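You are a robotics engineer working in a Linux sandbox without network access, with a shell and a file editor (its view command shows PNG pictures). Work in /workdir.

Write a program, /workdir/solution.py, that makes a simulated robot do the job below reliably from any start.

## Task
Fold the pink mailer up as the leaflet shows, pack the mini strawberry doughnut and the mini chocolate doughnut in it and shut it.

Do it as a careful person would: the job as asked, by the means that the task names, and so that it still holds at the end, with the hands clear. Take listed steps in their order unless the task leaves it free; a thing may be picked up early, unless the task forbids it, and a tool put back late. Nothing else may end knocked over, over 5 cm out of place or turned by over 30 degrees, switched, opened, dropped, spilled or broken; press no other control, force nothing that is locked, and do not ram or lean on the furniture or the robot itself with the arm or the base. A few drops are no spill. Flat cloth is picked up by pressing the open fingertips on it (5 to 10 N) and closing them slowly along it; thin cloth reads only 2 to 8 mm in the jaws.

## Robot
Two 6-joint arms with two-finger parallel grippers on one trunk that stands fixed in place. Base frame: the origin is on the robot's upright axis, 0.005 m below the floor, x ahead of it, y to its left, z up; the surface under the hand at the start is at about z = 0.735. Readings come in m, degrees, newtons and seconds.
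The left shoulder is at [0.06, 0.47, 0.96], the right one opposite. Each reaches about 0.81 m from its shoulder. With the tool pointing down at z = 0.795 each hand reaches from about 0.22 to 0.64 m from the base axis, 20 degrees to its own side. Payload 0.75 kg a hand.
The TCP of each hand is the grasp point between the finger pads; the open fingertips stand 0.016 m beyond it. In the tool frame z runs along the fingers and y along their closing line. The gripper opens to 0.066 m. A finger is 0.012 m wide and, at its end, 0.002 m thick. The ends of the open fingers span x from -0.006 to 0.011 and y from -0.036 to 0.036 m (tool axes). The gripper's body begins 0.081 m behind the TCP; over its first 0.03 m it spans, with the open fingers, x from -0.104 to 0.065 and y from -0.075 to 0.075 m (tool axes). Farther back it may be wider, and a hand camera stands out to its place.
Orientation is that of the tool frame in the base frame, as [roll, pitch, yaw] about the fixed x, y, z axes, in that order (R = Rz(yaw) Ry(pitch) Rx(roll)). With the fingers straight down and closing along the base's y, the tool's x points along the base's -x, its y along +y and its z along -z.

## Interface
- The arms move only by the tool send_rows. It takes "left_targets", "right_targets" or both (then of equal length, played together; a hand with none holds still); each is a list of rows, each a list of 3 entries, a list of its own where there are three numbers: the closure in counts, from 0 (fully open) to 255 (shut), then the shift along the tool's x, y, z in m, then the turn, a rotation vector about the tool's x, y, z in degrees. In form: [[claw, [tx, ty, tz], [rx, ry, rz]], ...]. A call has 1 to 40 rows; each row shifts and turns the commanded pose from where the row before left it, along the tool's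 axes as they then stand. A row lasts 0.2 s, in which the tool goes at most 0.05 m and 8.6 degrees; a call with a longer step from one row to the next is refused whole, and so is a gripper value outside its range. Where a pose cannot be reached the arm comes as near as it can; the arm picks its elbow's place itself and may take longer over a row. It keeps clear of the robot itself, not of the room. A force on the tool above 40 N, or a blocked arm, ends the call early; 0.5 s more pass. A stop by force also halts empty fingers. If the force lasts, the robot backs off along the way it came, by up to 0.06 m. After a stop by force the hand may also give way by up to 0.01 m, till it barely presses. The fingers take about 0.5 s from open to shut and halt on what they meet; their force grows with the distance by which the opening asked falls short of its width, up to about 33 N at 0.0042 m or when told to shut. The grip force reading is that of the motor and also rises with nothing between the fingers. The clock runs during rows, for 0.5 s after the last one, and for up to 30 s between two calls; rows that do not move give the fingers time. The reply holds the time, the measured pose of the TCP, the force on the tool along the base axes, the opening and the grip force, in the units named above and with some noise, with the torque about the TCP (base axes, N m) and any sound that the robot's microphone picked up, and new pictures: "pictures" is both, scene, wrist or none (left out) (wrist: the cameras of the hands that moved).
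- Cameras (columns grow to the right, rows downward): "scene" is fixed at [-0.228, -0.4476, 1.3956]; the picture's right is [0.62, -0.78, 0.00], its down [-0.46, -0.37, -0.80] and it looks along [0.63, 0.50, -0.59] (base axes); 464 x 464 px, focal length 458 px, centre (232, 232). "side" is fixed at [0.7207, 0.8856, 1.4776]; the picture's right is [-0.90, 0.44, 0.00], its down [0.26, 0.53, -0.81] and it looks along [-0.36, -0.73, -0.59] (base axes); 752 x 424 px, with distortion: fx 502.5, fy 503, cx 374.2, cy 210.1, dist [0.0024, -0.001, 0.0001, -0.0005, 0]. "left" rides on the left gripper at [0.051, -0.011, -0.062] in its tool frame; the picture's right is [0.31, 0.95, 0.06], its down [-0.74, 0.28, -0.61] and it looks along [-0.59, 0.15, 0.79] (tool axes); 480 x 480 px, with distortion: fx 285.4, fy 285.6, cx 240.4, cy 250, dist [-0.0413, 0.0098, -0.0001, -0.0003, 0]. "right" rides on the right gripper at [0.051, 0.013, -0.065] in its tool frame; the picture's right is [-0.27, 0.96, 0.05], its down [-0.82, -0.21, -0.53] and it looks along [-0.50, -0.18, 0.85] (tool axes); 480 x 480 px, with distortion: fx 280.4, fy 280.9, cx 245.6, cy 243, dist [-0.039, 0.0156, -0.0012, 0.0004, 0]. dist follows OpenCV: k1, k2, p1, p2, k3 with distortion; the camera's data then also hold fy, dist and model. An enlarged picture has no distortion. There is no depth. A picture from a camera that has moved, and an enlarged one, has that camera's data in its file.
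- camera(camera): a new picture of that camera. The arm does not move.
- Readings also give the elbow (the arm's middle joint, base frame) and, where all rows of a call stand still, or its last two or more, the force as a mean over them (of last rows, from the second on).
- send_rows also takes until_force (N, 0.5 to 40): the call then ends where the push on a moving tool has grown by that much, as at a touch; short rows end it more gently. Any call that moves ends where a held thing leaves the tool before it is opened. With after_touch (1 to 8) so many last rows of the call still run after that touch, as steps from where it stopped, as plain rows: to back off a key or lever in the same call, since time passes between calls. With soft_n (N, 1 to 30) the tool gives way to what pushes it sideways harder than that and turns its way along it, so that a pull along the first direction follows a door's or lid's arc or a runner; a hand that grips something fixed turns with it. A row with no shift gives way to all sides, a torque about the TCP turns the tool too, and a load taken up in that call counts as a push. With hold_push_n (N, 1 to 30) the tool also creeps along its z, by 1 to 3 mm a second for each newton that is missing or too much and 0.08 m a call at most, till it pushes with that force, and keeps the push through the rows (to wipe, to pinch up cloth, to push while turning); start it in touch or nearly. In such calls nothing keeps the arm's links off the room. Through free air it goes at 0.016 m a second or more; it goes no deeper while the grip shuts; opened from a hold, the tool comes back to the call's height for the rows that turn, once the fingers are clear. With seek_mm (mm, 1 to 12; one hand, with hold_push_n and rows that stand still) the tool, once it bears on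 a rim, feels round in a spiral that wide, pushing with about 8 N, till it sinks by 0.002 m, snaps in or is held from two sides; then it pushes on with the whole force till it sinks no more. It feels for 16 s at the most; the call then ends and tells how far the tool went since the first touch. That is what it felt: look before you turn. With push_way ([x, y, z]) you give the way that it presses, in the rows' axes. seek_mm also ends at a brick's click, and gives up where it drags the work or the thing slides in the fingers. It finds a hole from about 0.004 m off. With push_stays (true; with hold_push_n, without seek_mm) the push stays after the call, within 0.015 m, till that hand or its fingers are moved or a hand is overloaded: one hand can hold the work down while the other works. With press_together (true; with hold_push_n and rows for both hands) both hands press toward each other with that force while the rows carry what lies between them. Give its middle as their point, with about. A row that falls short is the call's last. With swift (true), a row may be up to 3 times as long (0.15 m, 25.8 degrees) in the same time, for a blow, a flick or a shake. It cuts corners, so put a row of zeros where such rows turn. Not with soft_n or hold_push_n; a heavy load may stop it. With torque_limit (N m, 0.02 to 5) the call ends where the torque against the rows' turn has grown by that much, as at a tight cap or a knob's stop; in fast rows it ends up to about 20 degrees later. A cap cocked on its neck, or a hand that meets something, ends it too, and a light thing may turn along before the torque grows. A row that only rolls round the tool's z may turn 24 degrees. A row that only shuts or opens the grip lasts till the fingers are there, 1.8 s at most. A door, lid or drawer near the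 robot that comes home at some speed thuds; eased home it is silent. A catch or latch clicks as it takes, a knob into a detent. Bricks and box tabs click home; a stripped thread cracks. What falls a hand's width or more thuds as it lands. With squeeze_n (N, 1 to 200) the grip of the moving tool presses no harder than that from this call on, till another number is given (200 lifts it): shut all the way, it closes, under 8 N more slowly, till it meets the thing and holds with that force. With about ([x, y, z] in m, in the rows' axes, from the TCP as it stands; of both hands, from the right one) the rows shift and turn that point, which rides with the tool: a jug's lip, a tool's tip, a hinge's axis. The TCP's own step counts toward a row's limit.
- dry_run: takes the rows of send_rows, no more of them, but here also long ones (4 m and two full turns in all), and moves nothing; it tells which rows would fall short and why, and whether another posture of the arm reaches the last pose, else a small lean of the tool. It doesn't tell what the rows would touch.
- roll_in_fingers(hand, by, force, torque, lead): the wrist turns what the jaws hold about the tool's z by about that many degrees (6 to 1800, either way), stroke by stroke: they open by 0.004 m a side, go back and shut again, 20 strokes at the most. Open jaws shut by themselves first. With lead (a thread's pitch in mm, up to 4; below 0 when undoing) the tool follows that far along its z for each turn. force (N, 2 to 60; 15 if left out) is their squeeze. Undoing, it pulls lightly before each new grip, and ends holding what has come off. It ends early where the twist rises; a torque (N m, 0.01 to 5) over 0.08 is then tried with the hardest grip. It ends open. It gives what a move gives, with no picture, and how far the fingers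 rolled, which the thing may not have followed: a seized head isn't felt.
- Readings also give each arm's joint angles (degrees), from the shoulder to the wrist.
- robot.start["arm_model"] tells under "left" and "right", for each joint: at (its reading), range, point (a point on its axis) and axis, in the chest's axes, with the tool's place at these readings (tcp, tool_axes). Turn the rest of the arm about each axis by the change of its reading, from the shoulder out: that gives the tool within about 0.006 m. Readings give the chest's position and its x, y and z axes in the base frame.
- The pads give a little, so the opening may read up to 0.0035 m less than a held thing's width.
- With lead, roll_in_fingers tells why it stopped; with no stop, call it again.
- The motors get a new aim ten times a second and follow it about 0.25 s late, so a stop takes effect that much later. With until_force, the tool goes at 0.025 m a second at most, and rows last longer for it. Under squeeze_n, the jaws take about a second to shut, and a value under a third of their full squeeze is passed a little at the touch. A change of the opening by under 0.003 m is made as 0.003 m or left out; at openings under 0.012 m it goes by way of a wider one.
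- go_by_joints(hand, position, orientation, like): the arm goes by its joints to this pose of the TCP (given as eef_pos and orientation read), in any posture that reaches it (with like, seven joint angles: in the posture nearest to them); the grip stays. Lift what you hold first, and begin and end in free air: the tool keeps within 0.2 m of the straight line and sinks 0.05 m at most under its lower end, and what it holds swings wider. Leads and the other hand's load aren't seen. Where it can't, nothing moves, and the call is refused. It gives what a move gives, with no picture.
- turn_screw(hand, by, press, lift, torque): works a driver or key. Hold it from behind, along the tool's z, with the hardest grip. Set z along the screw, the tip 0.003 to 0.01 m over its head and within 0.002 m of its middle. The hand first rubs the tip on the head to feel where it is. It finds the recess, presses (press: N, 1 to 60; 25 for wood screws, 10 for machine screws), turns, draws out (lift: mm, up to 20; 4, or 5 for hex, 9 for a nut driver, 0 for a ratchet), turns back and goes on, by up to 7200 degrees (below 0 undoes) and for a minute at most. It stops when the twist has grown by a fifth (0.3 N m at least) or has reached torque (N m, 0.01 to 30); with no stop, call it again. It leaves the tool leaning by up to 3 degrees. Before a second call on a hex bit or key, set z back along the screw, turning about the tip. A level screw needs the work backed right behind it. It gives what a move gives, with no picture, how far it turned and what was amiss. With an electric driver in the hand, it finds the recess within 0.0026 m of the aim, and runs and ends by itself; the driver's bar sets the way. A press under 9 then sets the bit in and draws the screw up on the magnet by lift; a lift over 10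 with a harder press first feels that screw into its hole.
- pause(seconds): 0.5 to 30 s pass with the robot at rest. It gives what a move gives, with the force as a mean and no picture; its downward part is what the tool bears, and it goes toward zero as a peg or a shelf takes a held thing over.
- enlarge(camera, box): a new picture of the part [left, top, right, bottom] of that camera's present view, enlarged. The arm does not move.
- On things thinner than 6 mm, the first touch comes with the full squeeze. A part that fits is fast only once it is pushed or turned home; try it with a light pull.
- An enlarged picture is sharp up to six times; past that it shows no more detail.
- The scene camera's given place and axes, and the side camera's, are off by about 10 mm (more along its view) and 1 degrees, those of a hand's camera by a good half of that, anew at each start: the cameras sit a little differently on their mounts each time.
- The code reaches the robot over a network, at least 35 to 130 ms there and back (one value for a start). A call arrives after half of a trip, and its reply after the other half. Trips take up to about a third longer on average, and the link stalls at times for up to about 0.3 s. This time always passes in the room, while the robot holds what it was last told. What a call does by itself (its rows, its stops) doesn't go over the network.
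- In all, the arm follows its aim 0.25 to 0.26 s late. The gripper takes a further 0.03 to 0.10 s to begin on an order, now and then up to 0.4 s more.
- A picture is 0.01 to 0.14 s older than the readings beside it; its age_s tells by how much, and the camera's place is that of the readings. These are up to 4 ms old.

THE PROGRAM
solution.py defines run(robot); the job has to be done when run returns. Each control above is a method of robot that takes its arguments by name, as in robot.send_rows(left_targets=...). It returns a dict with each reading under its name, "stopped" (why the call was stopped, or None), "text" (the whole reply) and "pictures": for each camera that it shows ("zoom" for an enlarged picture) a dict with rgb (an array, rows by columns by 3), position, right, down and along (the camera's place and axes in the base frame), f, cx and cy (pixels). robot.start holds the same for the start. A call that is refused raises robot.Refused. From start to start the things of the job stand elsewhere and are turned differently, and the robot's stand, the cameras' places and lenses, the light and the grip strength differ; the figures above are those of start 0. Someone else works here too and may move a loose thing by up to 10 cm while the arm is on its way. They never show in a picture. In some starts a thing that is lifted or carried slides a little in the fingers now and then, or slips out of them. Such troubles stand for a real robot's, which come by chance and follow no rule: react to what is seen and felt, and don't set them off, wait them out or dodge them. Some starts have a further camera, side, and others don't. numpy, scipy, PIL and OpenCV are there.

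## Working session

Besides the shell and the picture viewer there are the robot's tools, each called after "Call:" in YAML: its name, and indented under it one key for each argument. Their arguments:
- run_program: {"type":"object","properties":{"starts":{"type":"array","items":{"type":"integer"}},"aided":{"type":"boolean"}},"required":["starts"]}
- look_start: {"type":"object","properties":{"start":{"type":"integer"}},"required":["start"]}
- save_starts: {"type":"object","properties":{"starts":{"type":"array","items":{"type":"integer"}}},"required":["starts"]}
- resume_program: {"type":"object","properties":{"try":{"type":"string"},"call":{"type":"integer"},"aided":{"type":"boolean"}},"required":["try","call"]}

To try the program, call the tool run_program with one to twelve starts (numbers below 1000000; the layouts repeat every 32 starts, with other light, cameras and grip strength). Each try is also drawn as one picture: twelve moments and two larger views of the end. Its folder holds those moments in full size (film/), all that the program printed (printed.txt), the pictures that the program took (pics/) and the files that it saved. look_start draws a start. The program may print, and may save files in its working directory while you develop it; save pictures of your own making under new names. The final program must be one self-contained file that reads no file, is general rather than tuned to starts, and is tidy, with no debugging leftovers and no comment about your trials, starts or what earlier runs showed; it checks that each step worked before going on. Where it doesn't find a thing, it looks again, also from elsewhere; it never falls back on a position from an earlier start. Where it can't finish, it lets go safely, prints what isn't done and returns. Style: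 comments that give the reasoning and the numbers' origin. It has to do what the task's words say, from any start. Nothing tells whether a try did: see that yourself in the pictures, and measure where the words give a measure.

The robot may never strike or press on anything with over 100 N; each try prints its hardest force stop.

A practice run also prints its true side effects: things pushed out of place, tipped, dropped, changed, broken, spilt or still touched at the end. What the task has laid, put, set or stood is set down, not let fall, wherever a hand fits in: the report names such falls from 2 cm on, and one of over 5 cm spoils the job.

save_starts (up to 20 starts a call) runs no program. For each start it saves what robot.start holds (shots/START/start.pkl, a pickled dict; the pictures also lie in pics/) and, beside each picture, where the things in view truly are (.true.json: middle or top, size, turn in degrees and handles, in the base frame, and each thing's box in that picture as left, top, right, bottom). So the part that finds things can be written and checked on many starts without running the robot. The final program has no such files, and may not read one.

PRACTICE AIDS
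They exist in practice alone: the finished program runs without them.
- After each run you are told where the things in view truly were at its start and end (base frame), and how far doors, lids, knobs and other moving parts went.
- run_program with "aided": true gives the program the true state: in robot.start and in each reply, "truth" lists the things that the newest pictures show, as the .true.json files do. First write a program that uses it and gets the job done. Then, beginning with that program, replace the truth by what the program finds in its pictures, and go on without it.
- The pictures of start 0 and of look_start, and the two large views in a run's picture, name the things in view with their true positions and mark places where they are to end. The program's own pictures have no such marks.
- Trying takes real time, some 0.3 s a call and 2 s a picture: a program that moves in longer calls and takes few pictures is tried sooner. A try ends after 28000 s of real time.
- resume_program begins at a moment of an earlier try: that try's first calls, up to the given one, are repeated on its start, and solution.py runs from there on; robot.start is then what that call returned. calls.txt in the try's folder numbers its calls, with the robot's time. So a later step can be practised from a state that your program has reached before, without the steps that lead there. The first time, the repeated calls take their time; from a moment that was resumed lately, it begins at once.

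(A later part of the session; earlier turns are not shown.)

```bash
cd /workdir && wc -l src/* && cat src/g_job.py
```

```text
   76 src/a_geom.py
  432 src/b_arm.py
   81 src/c_mailer.py
  317 src/d_sight.py
  206 src/e_find.py
  168 src/f_bench.py
  518 src/g_job.py
  283 src/h_plan.py
 2081 total


# ---------------------------------------------------------------- the job
# Every move is written for the mailer's left side: "near" is the hand on that side, "far" the other.

UPRIGHT_LID = 12  # leaning more, the lid gives way under the hand that is to fold its flap in
WALL_SENSE = {"back": 1, "front": -1}
# Spots (u, v) of the floor and hand orientations for holding it down; the leaning ones clear the robot's plate.
HOLDS = ((-20, -30, aim(90, 55, -90)), (-20, -10, aim(90, 75, -90, -20)), (-20, -10, aim(115, 80, -90, -22)),
         (-10, 10, aim(65, 85, -90, -22)), (-20, -35, aim(70, 45, -90)))


def wall_grip(wall, angle, press=2.0):
    """A grip on a wall from the side, over its flat ear, with the hand 28 degrees up in the wall's plane."""
    sense, fold = WALL_SENSE[wall], crease(wall, angle)
    return To(fold((sense * (FLOOR_U + 58), 76.5 + 2.5 * sense, CARD / 2)),
              fold.r @ aim(-90 - 28 * sense, 0, -90 * sense), 0, -press * Z)


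def scoop(wall, angle, v=88, z=0):
    """The lower finger of the open hand under a wall; the hand rolls with the wall as far as the table lets it."""
    sense, fold = WALL_SENSE[wall], crease(wall, angle)
    azimuth = -90 if wall == "back" else np.interp(angle, (0, 30, 68), (-117, -115, -90))
    r = aim(azimuth, np.interp(angle, (0, 45, 90), (28, 20, 22)), sense * (0.65 * angle - 90))
    return To(fold((sense * (FLOOR_U + 55), v, z)), r, OPEN, fold.r @ Z * min(angle / 8, 2.6), sense)


def over_ear(wall):
    return To((WALL_SENSE[wall] * 80, 150, 70), aim(-90, 85, -90), 30, finger=1)


def floor_hold(far, wall):
    """Where the shut fingertips press the floor while a wall is raised."""
    for u, v, r in HOLDS if wall == "back" else [(0, -10, aim(90, 70, -90))]:
        way = To(vec(u, v, CARD + 5 * abs(r[2, 0]) + 1.5 * abs(r[2, 1])), r, 0)
        if all(far.can(way.moved(z * Z)) for z in range(-8, 91, 14)):
            return way
    raise Trouble("there is no room to hold the blank down")


def sliding_track(hand, places):
    """Waypoints on one spot of the blank, on the hand's own side, as the blank goes through the places."""
    turns = aim(-70, 75, -90), aim(-75, 55, -90), aim(-90, 85, -90, -22), aim(-110, 70, -90, -22)
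    for (u, v), r in product(((20, 190), (20, 130), (80, 110), (165, 105)), turns):
        spot = Pose((u, hand.arm.side * v, CARD + 1))
        track = [To(hand.from_base(frame_at(place) * spot).p, r, 0) for place in places]
        if all(hand.can(way) and hand.can(way.back(90)) for way in track):
            return track
    raise Trouble("the blank is out of reach")


def fits_round(hand, way):
    """Whether the open hand can come down round a doughnut to this waypoint."""
    way = way._replace(width=OPEN)
    return all(hand.can(way.moved(z * Z)) for z in (0, 66)) and all(hand.gap(way.moved(z * Z)) > 6 for z in (18, 66))


def lid_pose(back, lid):
    return crease("back", back) * crease("lid", lid)


class Job(Bench):

    def grip(self, hand, way, what):
        """Shuts the jaws on the card; they read 1.7 mm or more on it and 0 beside it."""
        hand.move(way, dwell=0.8)
        if hand.width() < 0.8:
            raise Trouble(f"the grip on the {what} missed")

    def slide_to(self, place):
        """Slides the flat blank over the table under two fingertips, far enough apart to turn it."""
        start = self.mailer.place
        places = np.linspace(start, place, 2 + int(np.abs(place - start) @ (1, 1, 0, 2.5) / 6))
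        hands = [self.hand_at(arm, vec(0, 0, place[2])) for arm in self.rig.arms.values()]
        tracks = [sliding_track(hand, places) for hand in hands]
        for hand, (first, *_) in zip(hands, tracks):
            self.approach(hand, first.moved(70 * Z))
            hand.move(first.moved(12 * Z), pace=15)
            hand.move(first, To(force=-5 * Z), pace=3)
        self.rig.play({hand.arm: hand.path(track, pace=30) for hand, track in zip(hands, tracks)})
        self.note('slid', *hands)
        self.mailer.place = place.copy()
        for hand in hands:
            hand.shift(20 * Z)
        for hand in hands:
            self.withdraw(hand)
        self.see()

    # ------------------------------------------------------------ front and back wall

    def hold_floor(self, far, wall):
        way = floor_hold(far, wall)
        self.approach(far, way.moved(85 * Z))
        far.move(way.moved(15 * Z), pace=15)
        far.move(way, To(force=-14 * Z), pace=3)
        self.see_unmoved()

    def lift_ear(self, near, wall, push):
        """Presses a pad on the ear's edge and takes it up by friction; it springs back to about 20 degrees."""
        start, edge = over_ear(wall), vec(WALL_SENSE[wall] * 80, EAR_END, 0)
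        bite, arc = edge - 2 * Y, [crease((wall + " ear", 1), angle) for angle in range(7, 64, 7)]
        self.approach(near, start)
        near.move(start._replace(p=edge + (0, 8, 8)))
        near.move(To(edge + 5 * Y, force=-2 * Z, finger=1), To(edge + Y, finger=1),
                  To(bite, force=(0, -push, -2), finger=1), To(), To(),
                  *[To(fold(bite), force=fold.r @ Y * -push, finger=1) for fold in arc], pace=12)
        near.shift((0, 25, 12))
        self.withdraw(near)

    def scoop_wall(self, wall, side):
        """Raises a flat wall: a finger slides under its lifted ear, takes the wall up, and the jaws shut on it."""
        near, far = self.hands(side)
        ear = wall + " ear", side
        self.hold_floor(far, wall)
        for push in (5, 6.5, 8):
            if self.mailer.angles[ear] < 12:
                self.lift_ear(near, wall, push)
                self.mailer.angles[ear] = 18
                self.see(ear)
        if self.mailer.angles[ear] < 12:
            raise Trouble(f"the {wall} wall's ear does not come up")
        self.approach(near, scoop(wall, 0, 145, 40).back(70), flipped=True)
        near.move(scoop(wall, 0, 145, 15), pace=15)
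        near.move(scoop(wall, 0, 142, 6), scoop(wall, 0, 93, 2.5), *[scoop(wall, a) for a in (10, 20, 30)], pace=4.5)
        grip, top = wall_grip(wall, 68), scoop(wall, 68)
        near.move(scoop(wall, 45), scoop(wall, 58), *[top._replace(p=grip.p, r=grip.r, width=w) for w in (OPEN, 8)])
        self.mailer.angles.update({wall: 68, ear: 0})
        self.grip(near, grip, wall + " wall")
        self.note('gripped', near, far)
        far.shift(20 * Z)
        self.withdraw(far)
        self.note('free', near)

    def take_wall(self, wall, side):
        """Ends with the near hand gripping the wall."""
        near, angle = self.hands(side)[0], self.mailer.angles[wall]
        if angle < 25:
            self.scoop_wall(wall, side)
        else:
            grip = wall_grip(wall, max(angle, 50))
            self.approach(near, grip.back(110, 60), flipped=True)
            near.move(grip.back(0, 60))
            self.grip(near, grip, wall + " wall")
        return near

    def turn_wall(self, near, wall, angle, press=2.0, dwell=0.0):
        start, self.mailer.angles[wall] = max(self.mailer.angles[wall], 50), angle
        near.move(*[wall_grip(wall, a, p) for a, p in np.linspace((start, 2), (angle, press), 9)[1:]], dwell=dwell)

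    def bring_to(self, place, side, peak):
        """Raises the back wall and drags the blank by it.

        The wall is left at about 50 degrees: steeper, the lid is in the hand's way at the front wall,
        and below 40 its weight tips the blank over.
        """
        near = self.take_wall("back", side)
        self.turn_wall(near, "back", peak)
        self.note('up', near)
        for self.mailer.place in np.linspace(self.mailer.place, place, 4)[1:]:
            near.move(wall_grip("back", peak))
        self.note('dragged', near)
        self.turn_wall(near, "back", 54, press=0)
        self.note('down', near)
        self.withdraw(near, 40)
        self.see("back")

    def fold_wall(self, wall, side, peak):
        """A crease keeps a little over half of its fold, and more the longer it is held."""
        near = self.take_wall(wall, side)
        self.turn_wall(near, wall, peak, dwell=6)
        self.note('peak', near)
        self.turn_wall(near, wall, 80 if wall == "front" else 64, press=0)
        self.note('down', near)
        self.withdraw(near, 40)
        self.see(wall)

    # ------------------------------------------------------------ ears and side walls

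    def hold_front(self, side, across=False):
        """The far hand sets the front wall upright, brings the box back to its place by it and presses it down.

        It grips at its own end of the wall, lying lower once the lid stands upright, or `across` at the other.
        """
        def grip(angle):
            return To(crease("front", angle)((-FLOOR_U - height, v, CARD / 2)), aim(90, dip, 0, lean), 0)

        angles = self.mailer.angles
        beside = (58, -44, 44, -1) if angles["back"] > 84 else (52, -48, 55, 2)
        height, v, dip, lean = (54, 60, 62, 2) if across else beside
        near, far = self.hands(side)
        if far.arm in self.at_work:
            return
        if near.arm in self.at_work:
            self.withdraw(near, 40)
            self.see()
        way = grip(angles["front"])
        self.approach(far, way.back(110, 36))
        angles["front"] = 90 if max(angles["outer", 1], angles["outer", -1]) > 45 else 88
        upright = grip(angles["front"])
        far.move(way.back(0, 36), upright.back(0, 24), pace=12)
        self.grip(far, upright, "front wall")
        self.mailer.place = self.place.copy()
        far.move(upright, To(force=-10 * Z), pace=3)
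        self.see_unmoved()

    def push_round(self, near, pusher, peak):
        """Folds a standing ear or wing with the shut fingertips; pusher(angle, push) gives their pose."""
        near.move(pusher(0, 0), *[pusher(angle, 1) for angle in np.linspace(10, peak, 13)], pace=6, dwell=5)
        self.note('round', near)
        near.move(*[pusher(angle, push) for angle, push in np.linspace((peak, 1), (90, 0), 5)])
        self.withdraw(near)

    def fold_ear(self, wall, side, peak):
        def pusher(angle, push, reach=35, gap=0):
            fold = crease(wall, self.mailer.angles[wall]) * crease((wall + " ear", 1), angle)
            return To(fold((sense * (FLOOR_U + 14), EAR_V + reach, -tip_radius(angle) - gap)),
                      aim(-90 + sense * max(5 + angle / 10, -13 * sense), 38, -90 * sense), 0, fold.r @ Z * 1.6 * push)

        near, sense = self.hands(side)[0], WALL_SENSE[wall]
        self.hold_front(side)
        outside = pusher(0, 0, 70, 12)
        self.approach(near, outside.moved((0, 70, 70)), flipped=True)
        near.move(outside, pusher(0, 0, 50, 10), pusher(0, 0, 35, 8), pace=15)
        self.mailer.angles[wall + " ear", side] = 90
        self.push_round(near, pusher, peak)
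        self.see((wall + " ear", side), "back")

    def roll_side(self, side):
        """Stands a side wall up, rolls it over the ears and drives its tab into the slot."""
        def under(outer, roll, along, dip, width, push):
            top = min(0.85 * roll, 105)
            fold = crease(("outer", 1), outer) * crease(("top", 1), top) * crease(("inner", 1), roll - top)
            return To(fold((-10, INNER_V + along, -1)), aim(-90, dip, -90, 5), width, fold.r @ Z * push, -1)

        near, far = self.hands(side)
        self.hold_front(side)
        # The holding hand tips the box by 5 degrees, so that the fingertips get under the flap's end.
        self.approach(near, To((-10, 262, 110), aim(-90, 48, -90), 0))
        near.move(To((-10, 258, 20)), pace=20)
        held = far.pose()
        tipped = Pose((0, -FLOOR_V, 6), turn(X, 5)) * Pose(FLOOR_V * Y) * held
        far.move(To(force=NO_FORCE), To(tipped.p, tipped.r), pace=3)
        near.move(To((-10, 255, 4)), To((-10, 218, 4)))
        far.move(To(held.p, held.r), To(force=-10 * Z), pace=3)
        # One finger pushes the flap up and over while the other passes above it, into the box.
        near.move(*[under(*pose) for pose in (
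            (20, 10, 42, 35, 0, 0), (45, 14, 40, 25, 0, 0), (70, 16, 40, 20, 66, 1), (90, 20, 40, 20, 66, 1),
            (90, 45, 40, 25, 66, 2), (90, 70, 40, 35, 66, 2), (90, 95, 40, 45, 64, 2))])
        near.move(*[under(*pose) for pose in (
            (90, 112, 42, 55, 58, 2), (90, 130, 46, 68, 50, 2), (90, 145, 52, 82, 44, 2), (90, 156, 60, 92, 38, 2))],
                  pace=4)
        self.note('rolled', near)
        # The double wall is pinched at its foot; tilting the pinch shears the inner wall down into the slot.
        near.move(To((-10, 95, 12), aim(-90, 92, -90, 5), 34, NO_FORCE, 1), pace=3)
        near.move(*[To((-10, 95, 13), width=width, finger=1) for width in (28, 24, 20, 16, 12, 9)], dwell=0.4)
        near.move(To(width=0), dwell=1)
        self.note('pinch', near)
        near.move(To(r=aim(-90, 104, -90, 5), force=-6 * Z), dwell=1)
        self.note('tilt', near)
        near.move(To(r=aim(-90, 92, -90, 5), width=26, force=NO_FORCE), dwell=0.6)
        near.shift(-20 * near.pose().r[:, 2])
        self.mailer.angles.update({("outer", side): 88, ("top", side): 82, ("inner", side): 99})
        self.withdraw(near)
        self.withdraw(far, 40)
        self.see(("outer", side), ("inner", side))

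    def press_strip(self, side, seat=False):
        """Presses on a side wall's top with both fingertips.

        On its inner edge that seats the tab; farther out it holds the box and leaves room for the wing.
        """
        hand, r = self.hands(side)[0], aim(-90, 25, 180)
        u, v, width = (-2, 83, 46) if seat else (-14, 87, 38)
        self.approach(hand, To((u, 150, 120), r, width))
        hand.move(To((u, v, 94)), pace=15)
        hand.move(To((u, v, 78.5)), To(force=-14 * Z), pace=3, dwell=3 * seat)
        hand.check_place()
        return hand

    def square_up(self, side, push):
        """Pushes the back wall upright, where the friction of its ears keeps it.

        At 77 degrees the ears' corners have to be forced under the side walls' tops, so
        the far hand pushes back just as hard from right across the box.
        """
        def pusher(angle, push, gap=0):
            spot = crease("back", angle)((FLOOR_U + 60, 78, -5 - gap))
            return To(spot, aim(-110, 22, -90), 0, push * vec(-1, 0, -0.1))

        def squeeze(angle, push):
            self.rig.play({near.arm: near.path([pusher(angle, push)] + 8 * [To()], 20),
                           far.arm: far.path([To(force=(push, 0, -10))], 20)})

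        near, far = self.hands(side)
        self.hold_front(side, across=True)
        start = self.mailer.angles["back"]
        outside = pusher(start, 0, 8)
        self.approach(near, outside.moved((34, 85, 52)), flipped=True)
        near.move(outside, pace=15)
        near.move(pusher(start, 0), pusher(78, 1.5), pace=4)
        for stage in ((79, push / 2), (81, push), (90, push), (90, 2)):
            squeeze(*stage)
            self.note('squared', near, far)
        self.mailer.angles["back"] = 88
        near.shift(10 * X)
        self.withdraw(near)
        self.withdraw(far, 40)
        self.see("back")

    def seat_tabs(self, side):
        """Presses both side walls' tops level."""
        near, far = self.hands(side)
        self.press_strip(side, seat=True)
        self.see_unmoved()
        self.press_strip(-side, seat=True)
        self.note('seated', near, far)
        self.mailer.angles.update({(name, s): 90 for name in ("outer", "top", "inner") for s in (1, -1)})
        for hand in (far, near):
            hand.shift(20 * Z)
            self.withdraw(hand)
        self.see()

    # ------------------------------------------------------------ doughnuts

    def grasps(self, doughnut, leans):
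        """Hands and orientations for taking a doughnut by two flat sides of its pack, the best first."""
        own = self.nearer_arm(doughnut.p)
        grasps = ((self.hand_at(arm, doughnut.p),
                   turn(Z, (arm.side * doughnut.yaw + 45) % 90 + quarter + askew) @ aim(-90, 90, 90, lean))
                  for arm, askew, lean, quarter in product((own, self.rig.arms[-own.side]), (0, 9, -9, 18, -18),
                                                           leans, (-45, 45, 135, 225)))
        return [(hand, r) for hand, r in grasps if fits_round(hand, To(4 * Z, r))]

    def pick(self, doughnut, hand, r):
        """Takes a doughnut, more lightly than the 7 N that dent it."""
        self.approach(hand, To(70 * Z, r, OPEN))
        seen = self.doughnut_under(hand, doughnut.p)
        if not seen or np.linalg.norm(seen.p - doughnut.p) > 8:
            raise Trouble("a doughnut has been moved")
        hand.move(To(4 * Z), pace=6)
        hand.move(To(width=0), dwell=2, squeeze_n=4.5)
        self.note('picked', hand)
        hand.arm.loaded = True
        self.check_held(hand)

    def check_held(self, hand):
        """The pack is 51 mm wide between its flat sides, and 65 mm or more between its corners."""
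        if not 40 < hand.width() < 59:
            raise Trouble("a doughnut has been missed or has slipped")

    def set_down(self, hand):
        self.check_held(hand)
        hand.arm.loaded = False
        self.withdraw(hand, min(OPEN, hand.width() + 9))

    def carry(self, doughnut, choices):
        """Takes a doughnut 14 mm over the table by the first of the choices (hand, grasp, goal) that has a free way."""
        for hand, r, goal in islice(choices, 8):
            lane = hand.lane(To(18 * Z, r), goal)
            if lane:
                self.pick(doughnut, hand, r)
                hand.move(lane[0], pace=5)
                hand.move(*lane[1:], pace=13)
                self.check_held(hand)
                return hand
        return None

    def put_aside(self, doughnut, spots):
        """Brings a doughnut to the first of the spots that a hand can bring it to."""
        grasps = self.grasps(doughnut, (0, 15, -15, 28, -28, 40, -40))
        choices = ((hand, r, To(hand.from_base(Pose(spot)).p + 18 * Z, turn(Z, yaw) @ r))
                   for spot, (hand, r), yaw in product(spots, grasps, (0, 30, -30, 60, -60)))
        roomy = ((hand, r, way) for hand, r, way in choices if fits_round(hand, way.moved(-14 * Z)))
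        hand = self.carry(doughnut, roomy)
        if not hand:
            raise Trouble("there is no room within reach to put a doughnut aside")
        hand.shift(-14 * Z, pace=5)
        self.check_held(hand)
        tip = hand.arm.tip(hand.arm.now.q)
        self.doughnuts.append(Doughnut(tip.p - 4 * Z, np.degrees(np.arctan2(tip.r[1, 1], tip.r[0, 1]))))
        self.set_down(hand)

    def pack(self, doughnut, v):
        """Lays a doughnut in the box, if a hand can bring it there as it lies.

        The hand leans off the lid, and toward the middle as far as its tapering fingers need.
        """
        def beside_box(hand):
            pose = hand.from_base(self.hands(hand.arm.side)[0].to_base(vec(-15, 155, 18), aim(-90, 90, 90, 15)))
            return To(pose.p, pose.r)

        hand = self.carry(doughnut, ((hand, r, beside_box(hand)) for hand, r in self.grasps(doughnut, [15])))
        if not hand:
            return False
        hand, v = self.hands(hand.arm.side)[0], hand.arm.side * v
        tilt = 0.8 * (v - np.clip(v, -24, 24))
        above = To((-1, v, 88), aim(-90, 90 + tilt, 90, 15))
        self.see_unmoved()
        hand.move(To((-15, 135, 88)), To((-15, 100, 88)), above, pace=15)
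        self.see_unmoved()
        hand.move(above, *[To((-1, v, CARD + 0.35 * abs(tilt) + z)) for z in (22, 14, 8, 4)], pace=15)
        self.note('in', hand)
        self.set_down(hand)
        self.see()
        return True

    def shove(self, v, goal):
        """Pushes a doughnut that lies at v along the box's floor, with the shut fingertips.

        Next to a side wall they have to lean out, and get down no farther than to its shoulder.
        """
        hand = self.box_hand()
        v, goal = hand.arm.side * vec(v, goal)
        start = np.clip(v + np.copysign(33, v - goal), -82, 82)
        tilt, z = 0.8 * (start - np.clip(start, -56, 56)), np.interp(abs(start - v), (22, 33), (24, 18))
        self.approach(hand, To((-15, start, 115), aim(-90, 90 + tilt, 90, 15), 0))
        self.see_unmoved()
        hand.move(To((-4, start, 88)), To((-4, start, 40)), pace=10)
        hand.move(To((-4, start, z)), To((-4, goal + np.copysign(25, v - goal), z)), pace=3)
        self.withdraw(hand)
        self.see()

    # ------------------------------------------------------------ lid

    def fold_flap(self, side):
        """Turns the tuck flap by its edge so far that it comes to rest at about 70 degrees.

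        Flatter, it slips out of the pinch that tucks it; steeper, it does not spring against the front wall.
        """
        def clamp(lid, flap):
            fold = lid_pose(angles["back"], lid) * crease("flap", flap)
            return To(fold((FLAP_U + 38, 67, CARD / 2)), fold.r @ aim(-85, 0, 90), 0)

        near, angles = self.hands(side)[0], self.mailer.angles
        self.hold_front(side)
        # A folded wing leaves the finger no room to go farther than 106 degrees.
        start, peak, rest = (angles["lid"], angles["flap"]), (4, 106 if angles["wing", side] > 45 else 125), (1, 72)
        self.approach(near, clamp(*start).back(120, 36))
        near.move(clamp(*start).back(0, 36), pace=12)
        self.grip(near, clamp(*start), "tuck flap")
        if start[0] > UPRIGHT_LID:  # a lid that has been half shut is bent as far the other way to stand again
            near.move(*[clamp(lid, start[1]) for lid in np.linspace(start[0], max(-start[0], -24), 8)[1:]], dwell=5)
            start = 0, start[1]
        near.move(*[clamp(*stage) for stage in np.linspace(start, peak, 9)], dwell=5)
        self.note('flap', near)
        near.move(*[clamp(*stage) for stage in np.linspace(peak, rest, 5)[1:]])
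        angles["lid"], angles["flap"] = rest
        self.withdraw(near, 20)
        self.see("flap")

    def fold_wing(self, side, peak):
        """The lid gives way to the push by up to 9 degrees, first forward and then back."""
        def pusher(angle, push, reach=44, gap=0):
            lid = angles["lid"] + 9 * push * np.cos(np.radians(angle))
            fold = lid_pose(angles["back"], lid) * crease(("wing", 1), angle)
            return To(fold((165, WING_V + reach, -tip_radius(angle) - gap)),
                      aim(-83 + angle / 11, 17 - angle / 25, -90), 0, fold.r @ Z * 1.6 * push)

        near, angles = self.hands(side)[0], self.mailer.angles
        self.hold_front(side)
        self.approach(near, pusher(0, 0, 115, 13))
        near.move(pusher(0, 0, 70, 12), pusher(0, 0, gap=10), pace=15)
        angles["wing", side] = 95
        self.push_round(near, pusher, peak)
        self.see(("wing", side))

    def shut_lid(self, side):
        """Pinches lid and flap together from outside, leads the flap into the box and presses the lid home.

        The flap passes the front wall from 111 degrees on, and meets the edges of the wings at 115.
        The far hand keeps the box from being squeezed out of the pinch, and then looks whether the flap is in.
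        """
        def pinch(lid, flap, tighter=0, push=0, gap=0):
            fold = lid_pose(angles["back"], lid)
            on_lid, on_flap = fold((FLAP_U - 33, 15, 0)), (fold * crease("flap", flap))((FLAP_U + 33, 15, 0))
            r = (fold * crease("flap", flap / 2)).r @ aim(-90, -35)
            return To((on_lid + on_flap) / 2 + (5 + gap) * r[:, 0], r, np.linalg.norm(on_flap - on_lid) - tighter,
                      -push * Z)

        def lead(*stages, **options):
            near.move(*[pinch(*stage) for pair in zip(stages, stages[1:]) for stage in np.linspace(*pair, 7)[1:]],
                      **options)
            self.note('lead', near)

        (near, far), angles = self.hands(side), self.mailer.angles
        start, tucked = (angles["lid"], min(angles["flap"], 85), 0, 0), (64, 85, 0, 3)
        self.approach(near, pinch(*start, gap=15).moved((0, 40, 50)))
        self.see_unmoved()
        near.move(pinch(*start, gap=12), pace=15)
        for tighter in (8, 13, 18):
            if self.flap_is_in():
                break
            folded, entering = (max(start[0] - 32, 20), 115, tighter, 3), (62, 115, tighter, 3)
            self.press_strip(-side)
            near.move(pinch(*start), pace=4)
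            lead(start, (folded[0] - 8, 85, 0, 2), folded, squeeze_n=10, dwell=1)
            lead(folded, entering)
            lead(entering, tucked)
            start, angles["lid"], angles["flap"] = tucked, 64 if near.in_place() else 48, 107
            self.withdraw(far)
            self.see("lid", "flap")
        if not self.flap_is_in():
            raise Trouble("the flap does not go in")
        lead(start, (78, 45, 0, 4), (91, 30, 0, 8), dwell=6)
        angles.update(lid=91, flap=89)
        near.shift(25 * Z)
        self.withdraw(near)
        self.see("lid", "flap")

    def flap_is_in(self):
        """Behind the front wall the flap hangs within 10 degrees of straight down; before it, 30 or more off."""
        angles = self.mailer.angles
        return angles["lid"] > 56 and angles["lid"] + angles["flap"] > 160


def tip_radius(angle):
    """From the middle of the shut fingertips to a panel that has turned about them: they are 10 by 2.6 mm."""
    return 5 * abs(np.cos(np.radians(angle))) + 1.3 * np.sin(np.radians(angle))
```

```bash
cd /workdir && cat src/f_bench.py src/h_plan.py
```

```text
# ---------------------------------------------------------------- looking and letting go

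TABLE_GUESS = 735  # from the robot's description; the true height comes with the calibration
# Views of the whole table from above the leaflet's top: fingertip place, azimuth and dip, for the left hand.
SURVEY = (((300, 260, 290), 0, 90), ((300, 170, 290), -20, 108), ((330, 200, 290), -50, 90), ((330, 400, 290), -30, 90))
WIDER_SURVEY = (((380, 330, 290), 30, 90), ((250, 150, 300), -20, 90), ((420, 300, 290), -90, 90))
# Views of the blank that between them turn every joint as far as the work will.
CALIBRATION = (((0, 60, 0), -90, 100, 330), ((0, 0, 0), -40, 85, 330), ((0, 100, 0), 0, 100, 260),
               ((60, 60, 0), -90, 85, 250, -90), ((40, 0, 0), -90, 55, 300, -90), ((30, 0, 0), -90, 65, 330),
               ((0, -80, 0), -90, 75, 260), ((0, 40, 0), -120, 75, 280), ((-30, 30, 0), -80, 60, 300, 90),
               ((-20, 20, 0), -85, 30, 380, 90), ((40, 0, 0), -95, 30, 380, -90))
# Where a free hand waits and watches, and where else it looks from when that is not enough.
WATCH = (sighting((35, 0, 50), -78, 64, 390), sighting((35, 0, 50), -55, 75, 400), sighting((35, 0, 50), -95, 52, 380))


class Bench:
    """Knows where the things are, and keeps that up to date."""

    def __init__(self, robot):
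        self.rig = Rig(robot, self.things)
        self.mailer = None
        self.place = self.side = None  # where the mailer is folded, and from which side its walls are
        self.sightings = 0  # on how many views the worse calibration of the two arms rests
        self.doughnuts = []  # those that still lie on the table
        self.at_work = set()  # the arms that are near the things

    def things(self):
        if not self.mailer:
            return TABLE_GUESS, np.zeros((0, 3))
        poses = list(self.mailer.panel_poses().values())
        card = [pose(np.insert(12 * np.argwhere(CHART[::12, ::12] == k) - 300, 2, 0, axis=1))
                for k, pose in enumerate(poses)]
        rims = [pose(EDGE_POINT[EDGE_PANEL == k][::3]) for k, pose in enumerate(poses)]
        packs = [doughnut.p + turn(Z, a) @ (30, 0, 22) for doughnut in self.doughnuts for a in range(0, 360, 45)]
        table, points = self.mailer.place[2], np.vstack(card + rims + packs)
        return table, points[points[:, 2] > table + 6]

    def hands(self, side):
        """The hand on that side of the mailer and the other one, seen as if it were the left side."""
        return [Hand(self.rig, self.rig.arms[s], self.mailer.frame, side) for s in (side, -side)]

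    def hand_at(self, arm, origin):
        """A hand seen from a point of the table, along the robot's axes, as if it were the left one."""
        return Hand(self.rig, arm, lambda: Pose(origin), arm.side)

    def picture(self, arm):
        return View(arm, {**self.rig.reading, **self.rig.robot.camera(camera=arm.name)})

    def survey(self, stations):
        """Pictures of the whole table. The first station keeps the hands apart, wherever they start."""
        hands, views = [self.hand_at(arm, TABLE_GUESS * Z) for arm in self.rig.arms.values()], []
        hands.sort(key=lambda hand: hand.pose().p[1])
        for place, azimuth, dip in stations:
            for hand in hands:
                hand.travel(To(place, aim(azimuth, dip), OPEN))
                views.append(self.picture(hand.arm))
        return views

    def find_and_calibrate(self, stations):
        """Finds the blank and the leaflet, and uses the blank's known outline to calibrate both arms."""
        overview = self.survey(stations)
        self.mailer = find_blank(overview, TABLE_GUESS)
        self.rig.leaflet = find_leaflet(self.mailer, overview)
        views = list(overview)
        for arm in self.rig.arms.values():
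            hand = self.hand_at(arm, self.mailer.frame()(BLANK_MIDDLE))
            for sight in CALIBRATION:
                way, low = sighting(*sight), sight[2] < 45
                if hand.can(way, low):
                    hand.travel(way, low)
                    views.append(self.picture(arm))
            self.hand_at(arm, TABLE_GUESS * Z).travel(To(SURVEY[-1][0], aim(*SURVEY[-1][1:])))
        self.sightings = calibrate(self.mailer, views)
        self.rig.leaflet = find_leaflet(self.mailer, overview)
        self.rig.table_sides = find_table_sides(overview, self.rig.leaflet)
        return overview

    def watch(self, arm, station=0):
        x, y, z, _ = self.mailer.place
        hand, way = self.hand_at(arm, vec(np.clip(x, 300, 400), y, z)), WATCH[station]
        if np.linalg.norm(hand.pose().p - way.p) > 15:
            hand.travel(way)

    def approach(self, hand, way, flipped=False):
        """Brings a hand from where it watches to the start of its work."""
        hand.travel(way, flipped)
        self.at_work.add(hand.arm)

    def withdraw(self, hand, width=None):
        """Lets go, backs out along the fingers and goes to watch."""
        hand = self.hands(hand.arm.side)[0]
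        hand.move(To(force=NO_FORCE), To(width=width), dwell=0.4)
        here = hand.pose()
        hand.move_to_first((here(-70 * Z), here(-30 * Z) + 40 * Z, here.p + 45 * Z), pace=12, squeeze_n=200)
        u, v, z = hand.pose().p
        hand.move_to_first(((min(u, 60), max(v, 230), max(z, 130)), (u, v, z + 60)), pace=25)
        self.at_work.discard(hand.arm)
        self.watch(hand.arm)

    def see(self, *unsure):
        """Measures the mailer's place and creases anew; the creases named may be far from what is expected."""
        views = []
        for station in range(len(WATCH)):
            for arm in self.rig.arms.values():
                if arm not in self.at_work:
                    self.watch(arm, station)
                    views.append(self.picture(arm))
            if refit(self.mailer, views, unsure):
                return
        raise Trouble("the mailer is not seen as it should be")

    def see_unmoved(self):
        """Makes sure that a hand has found the mailer where it was aiming."""
        before = self.mailer.place.copy()
        self.see()
        if np.linalg.norm(self.mailer.place - before) > 18:
            raise Trouble("the mailer has moved")

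    def find_doughnuts(self, count, overview=None):
        """The doughnuts that lie on the table."""
        if not count:
            return []
        for stations in (SURVEY, WIDER_SURVEY + SURVEY):
            spots = doughnut_spots(self.mailer, overview or self.survey(stations), self.rig.leaflet)
            found, overview = [], None
            for spot in spots[:count + 2]:
                doughnut = self.look_at_doughnut(spot)
                self.watch(self.nearer_arm(spot))
                if doughnut and all(np.linalg.norm(doughnut.p - other.p) > 40 for other in found):
                    found.append(doughnut)
                if len(found) == count:
                    return found
        raise Trouble("a doughnut is not found")

    def nearer_arm(self, point):
        return self.rig.arms[1 if point[1] > np.clip(self.mailer.place[1], -30, 30) else -1]

    def look_at_doughnut(self, near):
        """Measures a doughnut from two sides; the hand stays above it."""
        hand, views = self.hand_at(self.nearer_arm(near), near), []
        for azimuth, dip in ((-20, 95), (-80, 95), (-20, 70), (-60, 70), (-40, 55)):
            way = sighting((0, 0, 16), azimuth, dip, 215)
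            if len(views) < 2 and hand.can(way):
                hand.travel(way)
                views.append(self.picture(hand.arm))
        return measure_doughnut(views, near) if views else None

    def doughnut_under(self, hand, near):
        return measure_doughnut([self.picture(hand.arm)], near, least=0.2)

    def box_hand(self):
        """The hand that reaches into the box more easily."""
        return self.hands(1 if self.mailer.place[1] > 0 else -1)[0]

    def look_inside(self):
        """The doughnuts that lie in the open box."""
        hand, found = self.box_hand(), []
        self.approach(hand, sighting((-5, 0, 18), -90, 100, 230, lean=16))
        view = self.picture(hand.arm)
        self.at_work.discard(hand.arm)
        self.watch(hand.arm)
        for v in (33, -33, 0):
            doughnut = measure_doughnut([view], self.mailer.frame()((0, v, CARD)), lack_of_blue, 0.25)
            if doughnut and all(np.linalg.norm(doughnut.p - other.p) > 40 for other in found):
                found.append(doughnut)
        return found


# ---------------------------------------------------------------- the order of the work

WORK_X = (354, 360, 366)  # from here on the hands clear the robot's plate, by how the arms err
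# The hands' farthest points toward the leaflet, in the mailer's frame, when the walls are worked from the left.
ELBOW_ROOM = np.array([(221, 146, 70), (270, 275, 140), (229, 276, 101), (230, 368, 160), (197, 400, 125),
                       (163, -380, 156), (166, -271, 55), (168, -334, 125)], float)
NEAR_PLATE = scoop("front", 10), scoop("front", 30), wall_grip("front", 68)
BLANK_DISTANCE = cv2.distanceTransform(np.pad(CHART < 0, 100, constant_values=1).astype(np.uint8), cv2.DIST_L2, 5)


def near_blank(points, places, gap):
    """Whether points are that near the flat blank at any of the places."""
    return np.any([sample(BLANK_DISTANCE, frame_at(place).inverse()(points)[:, 1::-1] + 400, outside=1e3) < gap
                   for place in places], axis=0)


def widened(test, points):
    """The test for points that may be 9 mm off, as a doughnut is when it has been put down."""
    return np.any([test(points + 9 * way) for way in (X, -X, Y, -Y)], axis=0)


class Plan(Job):
    """Chooses where to work, and goes through the steps, each until it is seen to be done."""

    def __init__(self, robot):
        super().__init__(robot)
        self.packed = []

    def achieve(self, what, done, act, *arguments, creases=(), tries=3):
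        """Acts until done(). After a mishap the creases worked on are measured anew, with those of the lid."""
        for _ in range(tries):
            if done():
                return
            try:
                act(*arguments)
            except Trouble as trouble:
                print("Trying again:", trouble)
                self.let_go()
                self.see(*[name for name in PANELS if name in ("back", "lid", "flap", *creases)])
        if not done():
            raise Trouble("it is not so that " + what)

    def fold(self, name, least, act, *arguments):
        self.achieve(f"the crease {name} is folded", lambda: self.mailer.angles[name] > least, act, *arguments,
                     creases=[name])

    def let_go(self):
        """Frees the hands, last the one that holds the work down; a doughnut is first lowered, off the walls."""
        for arm in sorted(self.at_work, key=lambda arm: np.linalg.norm(arm.now.force)):
            hand = self.hands(arm.side)[0]
            holds, arm.loaded = arm.loaded and hand.width() > 40, False
            if holds:
                _, v, z = hand.pose().p
                if z > 70:
                    hand.move_to_first([(-15, max(v, 155), 88)], pace=15)
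                hand.shift((6 - hand.pose().p[2]) * Z, pace=5)
            self.withdraw(hand, np.clip(hand.width() + 10, 25, OPEN) if hand.width() > 0.8 else None)

    # ------------------------------------------------------------ making room

    def get_bearings(self):
        for stations in (SURVEY, SURVEY, WIDER_SURVEY + SURVEY):
            try:
                self.doughnuts = self.find_doughnuts(2, self.find_and_calibrate(stations))
                return
            except Trouble as trouble:
                print("Looking again:", trouble)
        raise Trouble("the things of the job are not found")

    def choose_place(self):
        """Keeps the hands off leaflet and plate, and moves the blank and the doughnuts no more than that needs."""
        def cost(choice):
            self.place, self.side = choice
            room = leaflet_gap(self.rig.leaflet, frame_at(self.place)(ELBOW_ROOM * (1, self.side, 1))).min()
            parking = sum(min(self.parking(d, self.in_the_way)[1], default=1000) for d in self.doughnuts)
            hand = Hand(self.rig, self.rig.arms[self.side], lambda: frame_at(self.place), self.side)
            cramped = sum(not hand.can(way.moved(-spare * X), True) for way in NEAR_PLATE for spare in (-4, 0, 3))
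            brink = self.rig.on_table(self.place[:3] + [215 * Y, -215 * Y]).min()
            return (40 * max(20 - room, 0) + 80 * cramped + 5 * max(45 - brink, 0)
                    + parking + abs(self.place[1] - y) + self.place[1]**2 / 60)

        _, y, z, _ = self.mailer.place
        places = [vec(*xy, z, 0) for xy in product(WORK_X, range(-45, 46, 15))]
        self.place, self.side = min(product(places, (1, -1)), key=cost)

    def flat_place(self):
        """The work place, drawn back as far as the flat lid needs to stay off the leaflet."""
        place = self.place.copy()
        place[0] = np.clip(self.mailer.place[0], 260, 310)
        while place[0] > 230 and leaflet_gap(self.rig.leaflet, frame_at(place)(EDGE_POINT)).min() < 15:
            place[0] -= 5
        return place

    def lies_at(self, place, slack):
        return bool(np.all(np.abs(self.mailer.place - place) < slack * vec(8, 20, 1, 3)))

    def in_the_way(self, points):
        """Whether a doughnut there would be met by the blank or a low hand: their swept areas, widened by 35 mm."""
        def within(place, u_to, v_from, v_to):
            u, v, _ = frame_at(place).inverse()(points).T
            return (u < u_to) & (self.side * v > v_from) & (self.side * v < v_to)

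        met = within(self.place, 65, -420, 420) | within(self.place, 122, -348, 348) | within(self.place, 208, 40, 262)
        if self.mailer.angles["back"] < 25:
            flat = self.flat_place()
            met |= near_blank(points, [flat], 35) | within(flat, 170, 0, 312)
        return met

    def parking(self, doughnut, blocked):
        """The free spots of the table and their costs: the way there, and more if far out or needed later."""
        spots = table_grid((440, 0, doughnut.p[2]), (180, 520), 10).reshape(-1, 3)
        far = np.linalg.norm((spots - self.nearer_arm(doughnut.p).shoulder)[:, :2], axis=1)
        free = (self.rig.on_table(spots) > 45) & (leaflet_gap(self.rig.leaflet, spots) > 42)
        free &= ~widened(blocked, spots) & (far < 700)
        for other in self.doughnuts:
            free &= (np.linalg.norm(spots - other.p, axis=1) > 100) | (other is doughnut)
        cost = np.linalg.norm(spots - doughnut.p, axis=1) + 2 * np.maximum(far - 570, 0)
        return spots[free], (cost + 300 * widened(self.in_the_way, spots))[free]

    def look_again(self, index):
        """Takes a doughnut off the list and gives it as it lies now; it may have been moved."""
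        doughnut = self.look_at_doughnut(self.doughnuts.pop(index).p)
        if not doughnut:
            raise Trouble("a doughnut is not where it was")
        return doughnut

    def one_is_lost(self):
        return len(self.doughnuts) + len(self.packed) != 2

    def move_doughnut(self, doughnut, spots, costs):
        self.put_aside(doughnut, spots[np.argsort(costs)[:60]])
        self.doughnuts.append(self.look_again(-1))
        self.watch(self.nearer_arm(self.doughnuts[-1].p))

    def clear_the_way(self, blocked):
        def troublesome():
            return [i for i, doughnut in enumerate(self.doughnuts) if blocked(doughnut.p[None])[0]]

        def move_one():
            if self.one_is_lost():
                self.doughnuts = self.find_doughnuts(2)
            else:
                doughnut = self.look_again(troublesome()[0])
                self.move_doughnut(doughnut, *self.parking(doughnut, blocked))

        self.achieve("the doughnuts are out of the way", lambda: not (self.one_is_lost() or troublesome()),
                     move_one, tries=9)

    def set_out(self):
        def slide():
            sweep = np.linspace(self.mailer.place, flat, 8)
            self.clear_the_way(lambda points: near_blank(points, sweep, 35))
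            self.see_unmoved()
            self.slide_to(flat)

        self.see()
        self.choose_place()
        flat = self.flat_place()
        self.achieve("the blank lies square before the robot", lambda: self.lies_at(flat, 2), slide, tries=5)
        if self.sightings < 12:  # the blank lay too far from one arm to calibrate it for the folding
            self.get_bearings()
            self.place[2] = self.mailer.place[2]
        self.clear_the_way(self.in_the_way)
        self.see()

    # ------------------------------------------------------------ the leaflet's steps

    def has_strayed(self):
        """Whether the box lies so far from the work place that a hand may not reach."""
        return abs(self.mailer.place[1]) > 62 or not self.lies_at(self.place, 2)

    def fetch_back(self):
        if self.has_strayed():
            hand = self.box_hand()
            self.hold_front(-hand.arm.side)
            self.withdraw(hand, 30)
            self.see()

    def raise_walls(self):
        def fold_wall(wall, slack):
            self.achieve("the blank is at the work place",
                         lambda: self.mailer.angles["back"] > 43 and self.lies_at(self.place, slack),
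                         self.bring_to, self.place, self.side, 101, tries=4)
            self.fold_wall(wall, self.side, 137)

        self.fold("front", 66, fold_wall, "front", 1)
        self.fold("back", 58, fold_wall, "back", 2)

    def fold_ears(self):
        for side, wall in product((self.side, -self.side), ("back", "front")):
            self.fold((wall + " ear", side), 80, self.fold_ear, wall, side, 156)

    def roll_sides(self):
        angles = self.mailer.angles
        for side in (-self.side, self.side):
            self.achieve("a side wall is locked",
                         lambda: angles["outer", side] > 72 and angles["top", side] + angles["inner", side] > 160,
                         self.roll_side, side, creases=[(name, side) for name in ("outer", "top", "inner")])

    def finish_box(self):
        def step():
            nonlocal seated
            if self.mailer.angles["back"] <= 84:
                seated = False
                self.square_up(self.side, next(pushes, 13))
            else:
                self.fetch_back()
                self.seat_tabs(self.side)
                seated = True

        pushes, seated = iter((7, 10)), False
        self.achieve("the box is square", lambda: seated and self.mailer.angles["back"] > 84, step, tries=6)

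    def pack_doughnuts(self):
        """The two lie 37 mm off the middle: a finger fits between them, and beyond 52 they are under the wings."""
        def taken():
            return [self.mailer.frame().inverse()(doughnut.p)[1] for doughnut in self.packed]

        def astray():
            return [v for v in taken() if abs(v) > 52 or (abs(v) < 25 and self.doughnuts)]

        def pack_one():
            if self.one_is_lost():
                self.packed = self.look_inside()
                self.doughnuts = self.find_doughnuts(2 - len(self.packed))
            elif self.has_strayed():
                self.fetch_back()
                self.packed = self.look_inside()
            elif astray():
                self.shove(astray()[0], np.copysign(40, astray()[0]))
                self.packed = self.look_inside()
            else:
                bring(self.look_again(0))

        def bring(doughnut):
            side = self.nearer_arm(doughnut.p).side
            if self.pack(doughnut, np.copysign(37, -taken()[0] if self.packed else side)):
                self.packed = self.look_inside()
            else:
                spots, _ = self.parking(doughnut, lambda points: np.linalg.norm(points - self.place[:3], axis=1) < 210)
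                handy = self.mailer.frame()((60, 270 * side, 0))
                self.move_doughnut(doughnut, spots, np.linalg.norm(spots - handy, axis=1))

        self.achieve("both doughnuts are in the box", lambda: len(self.packed) == 2 and not astray(),
                     pack_one, tries=16)

    def fold_lid_edges(self):
        """The flap comes first, while flat wings leave the hand room. Wings under 89 degrees hit the side walls."""
        self.fold("flap", 58, self.fold_flap, self.side)
        for side in (self.side, -self.side):
            self.fold(("wing", side), 89, self.fold_wing, side, 166)

    def close(self):
        def tuck():
            if angles["lid"] > UPRIGHT_LID and not self.flap_is_in():
                self.fold_flap(self.side)
                self.fold_lid_edges()
            self.let_go()
            self.see()
            self.fetch_back()
            self.shut_lid(self.side)

        angles = self.mailer.angles
        self.fold("lid", 78, tuck)


def run(robot):
    plan = Plan(robot)
    steps = [("finding the things", plan.get_bearings), ("making room", plan.set_out),
             ("raising the walls", plan.raise_walls), ("folding the ears", plan.fold_ears),
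             ("rolling the side walls", plan.roll_sides), ("squaring the box", plan.finish_box),
             ("packing the doughnuts", plan.pack_doughnuts), ("folding flap and wings", plan.fold_lid_edges),
             ("shutting the lid", plan.close)]
    try:
        while steps:
            steps[0][1]()
            del steps[0]
    except Trouble as trouble:
        print(f"Stopped: {trouble}. Not done: {', '.join(name for name, _ in steps)}.")
        with suppress(Trouble):
            plan.let_go()
```

```bash
cd /workdir && dev/lg 073 64 | cut -c1-200 | grep -B6 -A4 PRINT; echo ------; dev/lg 073 53 | cut -c1-200 | sed -n '/SAVED ears/,$p'; cat dev/final
```

```text
 round#723 e[3 0 1] w0.0
fold_wing#730 0.81 (360.4 0.1 0.4) back=88 Rw=96 Ro=88
hold_front#737 0.82 (360.1 -0.5 0.4) Lw=-1 Lo=89 Rt=89
hold_front#743 0.58 (362.4 -1.5 0.4) front=91
 round#748 e[2 2 -1] w0.0
fold_wing#761 0.45 (362.4 -1.5 0.4) Lw=95
PRINT the mailer is not seen as it should be
achieve#770 0.83 (362.3 -4.6 1.2) Lw=101 Lt=85 Li=94 Rw=99 Ro=90
SAVED wings 770
tuck#772 0.82 (362.3 -4.8 1.2) 
shut_lid#776 0.61 (358.2 -5.5 1.0) flap=73 Lo=94
------
SAVED ears 365
 rolled#373 e[1 3 0] w37.8
 pinch#376 e[4 3 1] w8.4
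 >>#377 heard: click
 tilt#377 e[3 7 0] w16.9
roll_side#391 0.85 (369.2 40.0 -0.7) front=89 Lbe=88 Lo=88 Lt=82 Li=99 Rfe=95 Rbe=94
hold_front#397 0.83 (367.0 44.9 -0.6) front=87 flap=-1 Lfe=98 Lo=81 Lt=81 Ro=0
 rolled#405 e[4 1 2] w38.5
 >>#407 row 8 (right hand): LEFT
 pinch#410 e[3 -4 5] w8.1
 >>#411 heard: click
 tilt#411 e[5 -2 5] w15.2
roll_side#425 0.88 (371.0 46.0 0.8) front=92 Ro=91 Rt=82 Ri=85
SAVED rolls 425
hold_front#431 0.82 (373.7 46.6 0.9) flap=2
 squared#438 e[-4 -1 -4] w0.0 e[3 2 6] w2.4
 squared#439 e[-10 -5 -5] w0.0 e[7 -1 7] w2.4
 squared#440 e[-2 -2 1] w0.0 e[7 -1 6] w2.4
 squared#441 e[-3 -2 2] w0.0 e[6 -1 6] w2.4
square_up#456 0.85 (371.1 46.1 -0.5) front=93 back=90 lid=1 Rt=80
seat_tabs#461 0.81 (370.9 51.4 0.7) Ro=87 Rt=78
 seated#465 e[-1 1 -1] w46.0 e[-1 -1 -3] w45.8
seat_tabs#479 0.84 (372.3 52.2 0.3) Lfe=95 Lo=88 Lt=90 Li=91 Ro=89 Rt=86 Ri=89
SAVED box 479
nut [504 259] [504 259 105]
under [0 0]
 picked#490 e[2 -2 2] w50.2
pack#493 0.80 (372.4 52.6 0.5) Ro=91
pack#495 0.76 (372.0 52.5 0.6) 
 in#496 e[-1 -1 2] w50.2
pack#503 0.86 (369.3 52.3 0.3) Li=92 Rt=83
inside [-4 38] true
nut [502 -230] [502 -230 108]
under [0 1]
 picked#519 e[2 -1 1] w50.4
pack#522 0.88 (369.0 53.7 0.3) Rt=81
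pack#524 0.83 (369.0 52.5 0.2) lid=-2
 in#525 e[-1 -3 2] w50.4
pack#532 0.89 (364.2 52.3 0.7) 
inside [-2 40] [-1 -34] true
SAVED packed 537
hold_front#543 0.85 (369.0 46.9 -0.1) front=89 lid=2 flap=-1 Lw=-0
 flap#549 e[0 -1 -1] w2.0
fold_flap#556 0.78 (370.2 46.4 -0.0) flap=72
 round#561 e[3 0 1] w0.0
fold_wing#568 0.83 (369.9 46.2 0.1) lid=-1 Rw=102
hold_front#575 0.91 (368.6 46.4 0.6) Lt=87
hold_front#581 0.88 (367.3 45.1 0.4) Ro=88
 round#586 e[2 0 -2] w0.0
fold_wing#593 0.85 (367.2 45.2 0.0) lid=0 Lw=101 Lo=90 Ro=87
SAVED wings 593
tuck#600 0.91 (368.8 44.7 0.7) Ro=89
shut_lid#604 0.87 (367.1 44.7 0.2) front=88 lid=1 Lo=95
 lead#611 e[0 1 3] w34.8
 lead#612 e[-2 -1 1] w32.8
 lead#613 e[3 -0 0] w51.3
shut_lid#619 0.68 (370.8 48.2 2.0) back=91 lid=60 flap=108
 lead#621 e[-1 3 -2] w64.2
shut_lid#629 0.77 (366.9 47.0 2.0) lid=92 flap=89 Lo=97
SAVED end 629
 end#629
#!/bin/sh
# builds the tidy solution.py
cd /workdir; cat src/[a-y]_*.py | grep -vE "^ *(self\.note\(|refit\.share)" > ${1:-solution.py}; python3 -c "import ast;ast.parse(open('${1:-solution.py}').read())"; awk 'length>120{print "LONG",FNR}' ${1:-solution.py}
```

```bash
cd /workdir && ls runs/073_start53 | head -80 | tr '\n' ' '; echo; cat runs/073_start53/log.txt | tail -5 | cut -c1-600; echo; ls runs/073_start49 | grep -E '67[0-9]|68[0-9]'; ls runs/073_start49/pics | tail -60 | tr '\n' ' '; cat dev/env.py
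```

```text
box.pkl cal_0102.pkl calls.txt ears.pkl end.pkl film film.png found.pkl inside_0508.pkl inside_0537.pkl log.txt nut_0108.pkl nut_0116.pkl nut_0126.pkl nut_0145.pkl nut_0153.pkl nut_0172.pkl nut_0485.pkl nut_0514.pkl out.pkl packed.pkl pics printed.txt rolls.pkl see_0120.pkl see_0176.pkl see_0181.pkl see_0192.pkl see_0222.pkl see_0227.pkl see_0238.pkl see_0264.pkl see_0282.pkl see_0288.pkl see_0304.pkl see_0320.pkl see_0327.pkl see_0333.pkl see_0349.pkl see_0365.pkl see_0391.pkl see_0397.pkl see_0425.pkl see_0431.pkl see_0456.pkl see_0461.pkl see_0479.pkl see_0493.pkl see_0495.pkl see_0503.pkl see_0522.pkl see_0524.pkl see_0532.pkl see_0543.pkl see_0556.pkl see_0568.pkl see_0575.pkl see_0581.pkl see_0593.pkl see_0600.pkl see_0604.pkl see_0619.pkl see_0629.pkl solution.py under_0129.pkl under_0156.pkl under_0488.pkl under_0517.pkl walls.pkl wings.pkl 
shut_lid#619 0.68 (370.8 48.2 2.0) back=91 lid=60 flap=108
 lead#621 e[-1.  3. -2.] w64.2
shut_lid#629 0.77 (366.9 47.0 2.0) lid=92 flap=89 Lo=97
SAVED end 629
 end#629

see_0678.pkl
see_0687.pkl
647_right.json 647_right.png 650_right.json 650_right.png 656_left.json 656_left.png 658_left.json 658_left.png 665_left.json 665_left.png 666_right.json 666_right.png 669_left.json 669_left.png 674_left.json 674_left.png 677_left.json 677_left.png 680_left.json 680_left.png 686_right.json 686_right.png 688_right.json 688_right.png 695_left.json 695_left.png 696_right.json 696_right.png 699_left.json 699_left.png 707_left.json 707_left.png 721_left.json 721_left.png 733_left.json 733_left.png 736_left.json 736_left.png 739_left.json 739_left.png 748_left.json 748_left.png 749_right.json 749_right.png 755_right.json 755_right.png 767_right.json 767_right.png 773_left.json 773_left.png 774_right.json 774_right.png 778_right.json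 778_right.png 794_right.json 794_right.png 803_left.json 803_left.png 804_right.json 804_right.png import sys,glob,pickle,time,json
for f in sorted(glob.glob('/workdir/src/[a-y]_*.py')): exec(compile(open(f).read(),f,'exec'))
np.set_printoptions(suppress=True,linewidth=200,precision=2)
def draw(m,v,sc=1,inner=True):
    im=cv2.resize(np.clip(v.rgb*1.2,0,255).astype('u1'),None,fx=sc,fy=sc); e=expected_edges(m,v,inner); f=find_edges(v,e,2)[1]
    for p,k in zip(e.pixel,f): cv2.circle(im,tuple(((p+.5)*sc).astype(int).tolist()),1,(0,255,0) if k else (0,80,255),-1)
    return im
def show(ims,cols=4,size=None,out='/workdir/pics/m.png'):
    if size: ims=[cv2.resize(i,(size,size*i.shape[0]//i.shape[1]),interpolation=cv2.INTER_AREA) for i in ims]
    ims=list(ims)+[ims[0]*0]*(-len(ims)%cols); cv2.imwrite(out,np.vstack([np.hstack(ims[i:i+cols]) for i in range(0,len(ims),cols)])[...,::-1])
def load_cal(run,verbose=False):
    D=pickle.load(open(f'/workdir/runs/{run}/cal.pkl','rb')); A={1:Arm('left',D['start']),-1:Arm('right',D['start'])}
    V={k:[View(A[s],r) for s,r in D[k]] for k in('survey','cal','nut')}; T={t['name']:t for k in V for s,r in D[k] for t in r['truth']}
    m=find_blank(V['survey'],730); M={}; S=[]
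    for v in V['survey']+V['cal']:
        mm=fit(m,[v],unknowns(v.nudge,15,15,15,4,4,4),(45,35,25,15,8,4,3)); s=support(m,[v]); S.append('%d/%.0f'%(len(mm[v].panel),100*s))
        if s>.7: M.update(mm)
        v.nudge[:]=0
    calibrate(m,M)
    if verbose:
        print(run,m.place,T['pink mailer']['centre'],T['pink mailer']['foot_top_z'],*S); print(np.array([1.48*np.median(abs(misfit(m,v,e))) for v,e in M.items()]).round(1))
        for a in A.values(): print(np.degrees(a.q_error),a.base_error,a.camera_error)
    return m,V,T,A
def mk_mailer(d):
    if d is None: return None
    m=Mailer(d['place']); m.angles=dict(d['angles']); return m
def load(path):
    D=pickle.load(open(path if path[0]=='/' else '/workdir/runs/'+path+'.pkl','rb')); A={}
    for k,a in D['arms'].items(): A[k]=Arm.__new__(Arm); A[k].__dict__.update(a,now=Step(*a['now']))
    D['arms']=A; D['raw']=D['views']; D['views']=[View(A[s],r) for s,r in D['views']]
    for k in('prior','truth','result'): D[k]=mk_mailer(D.get(k))
    return D
```

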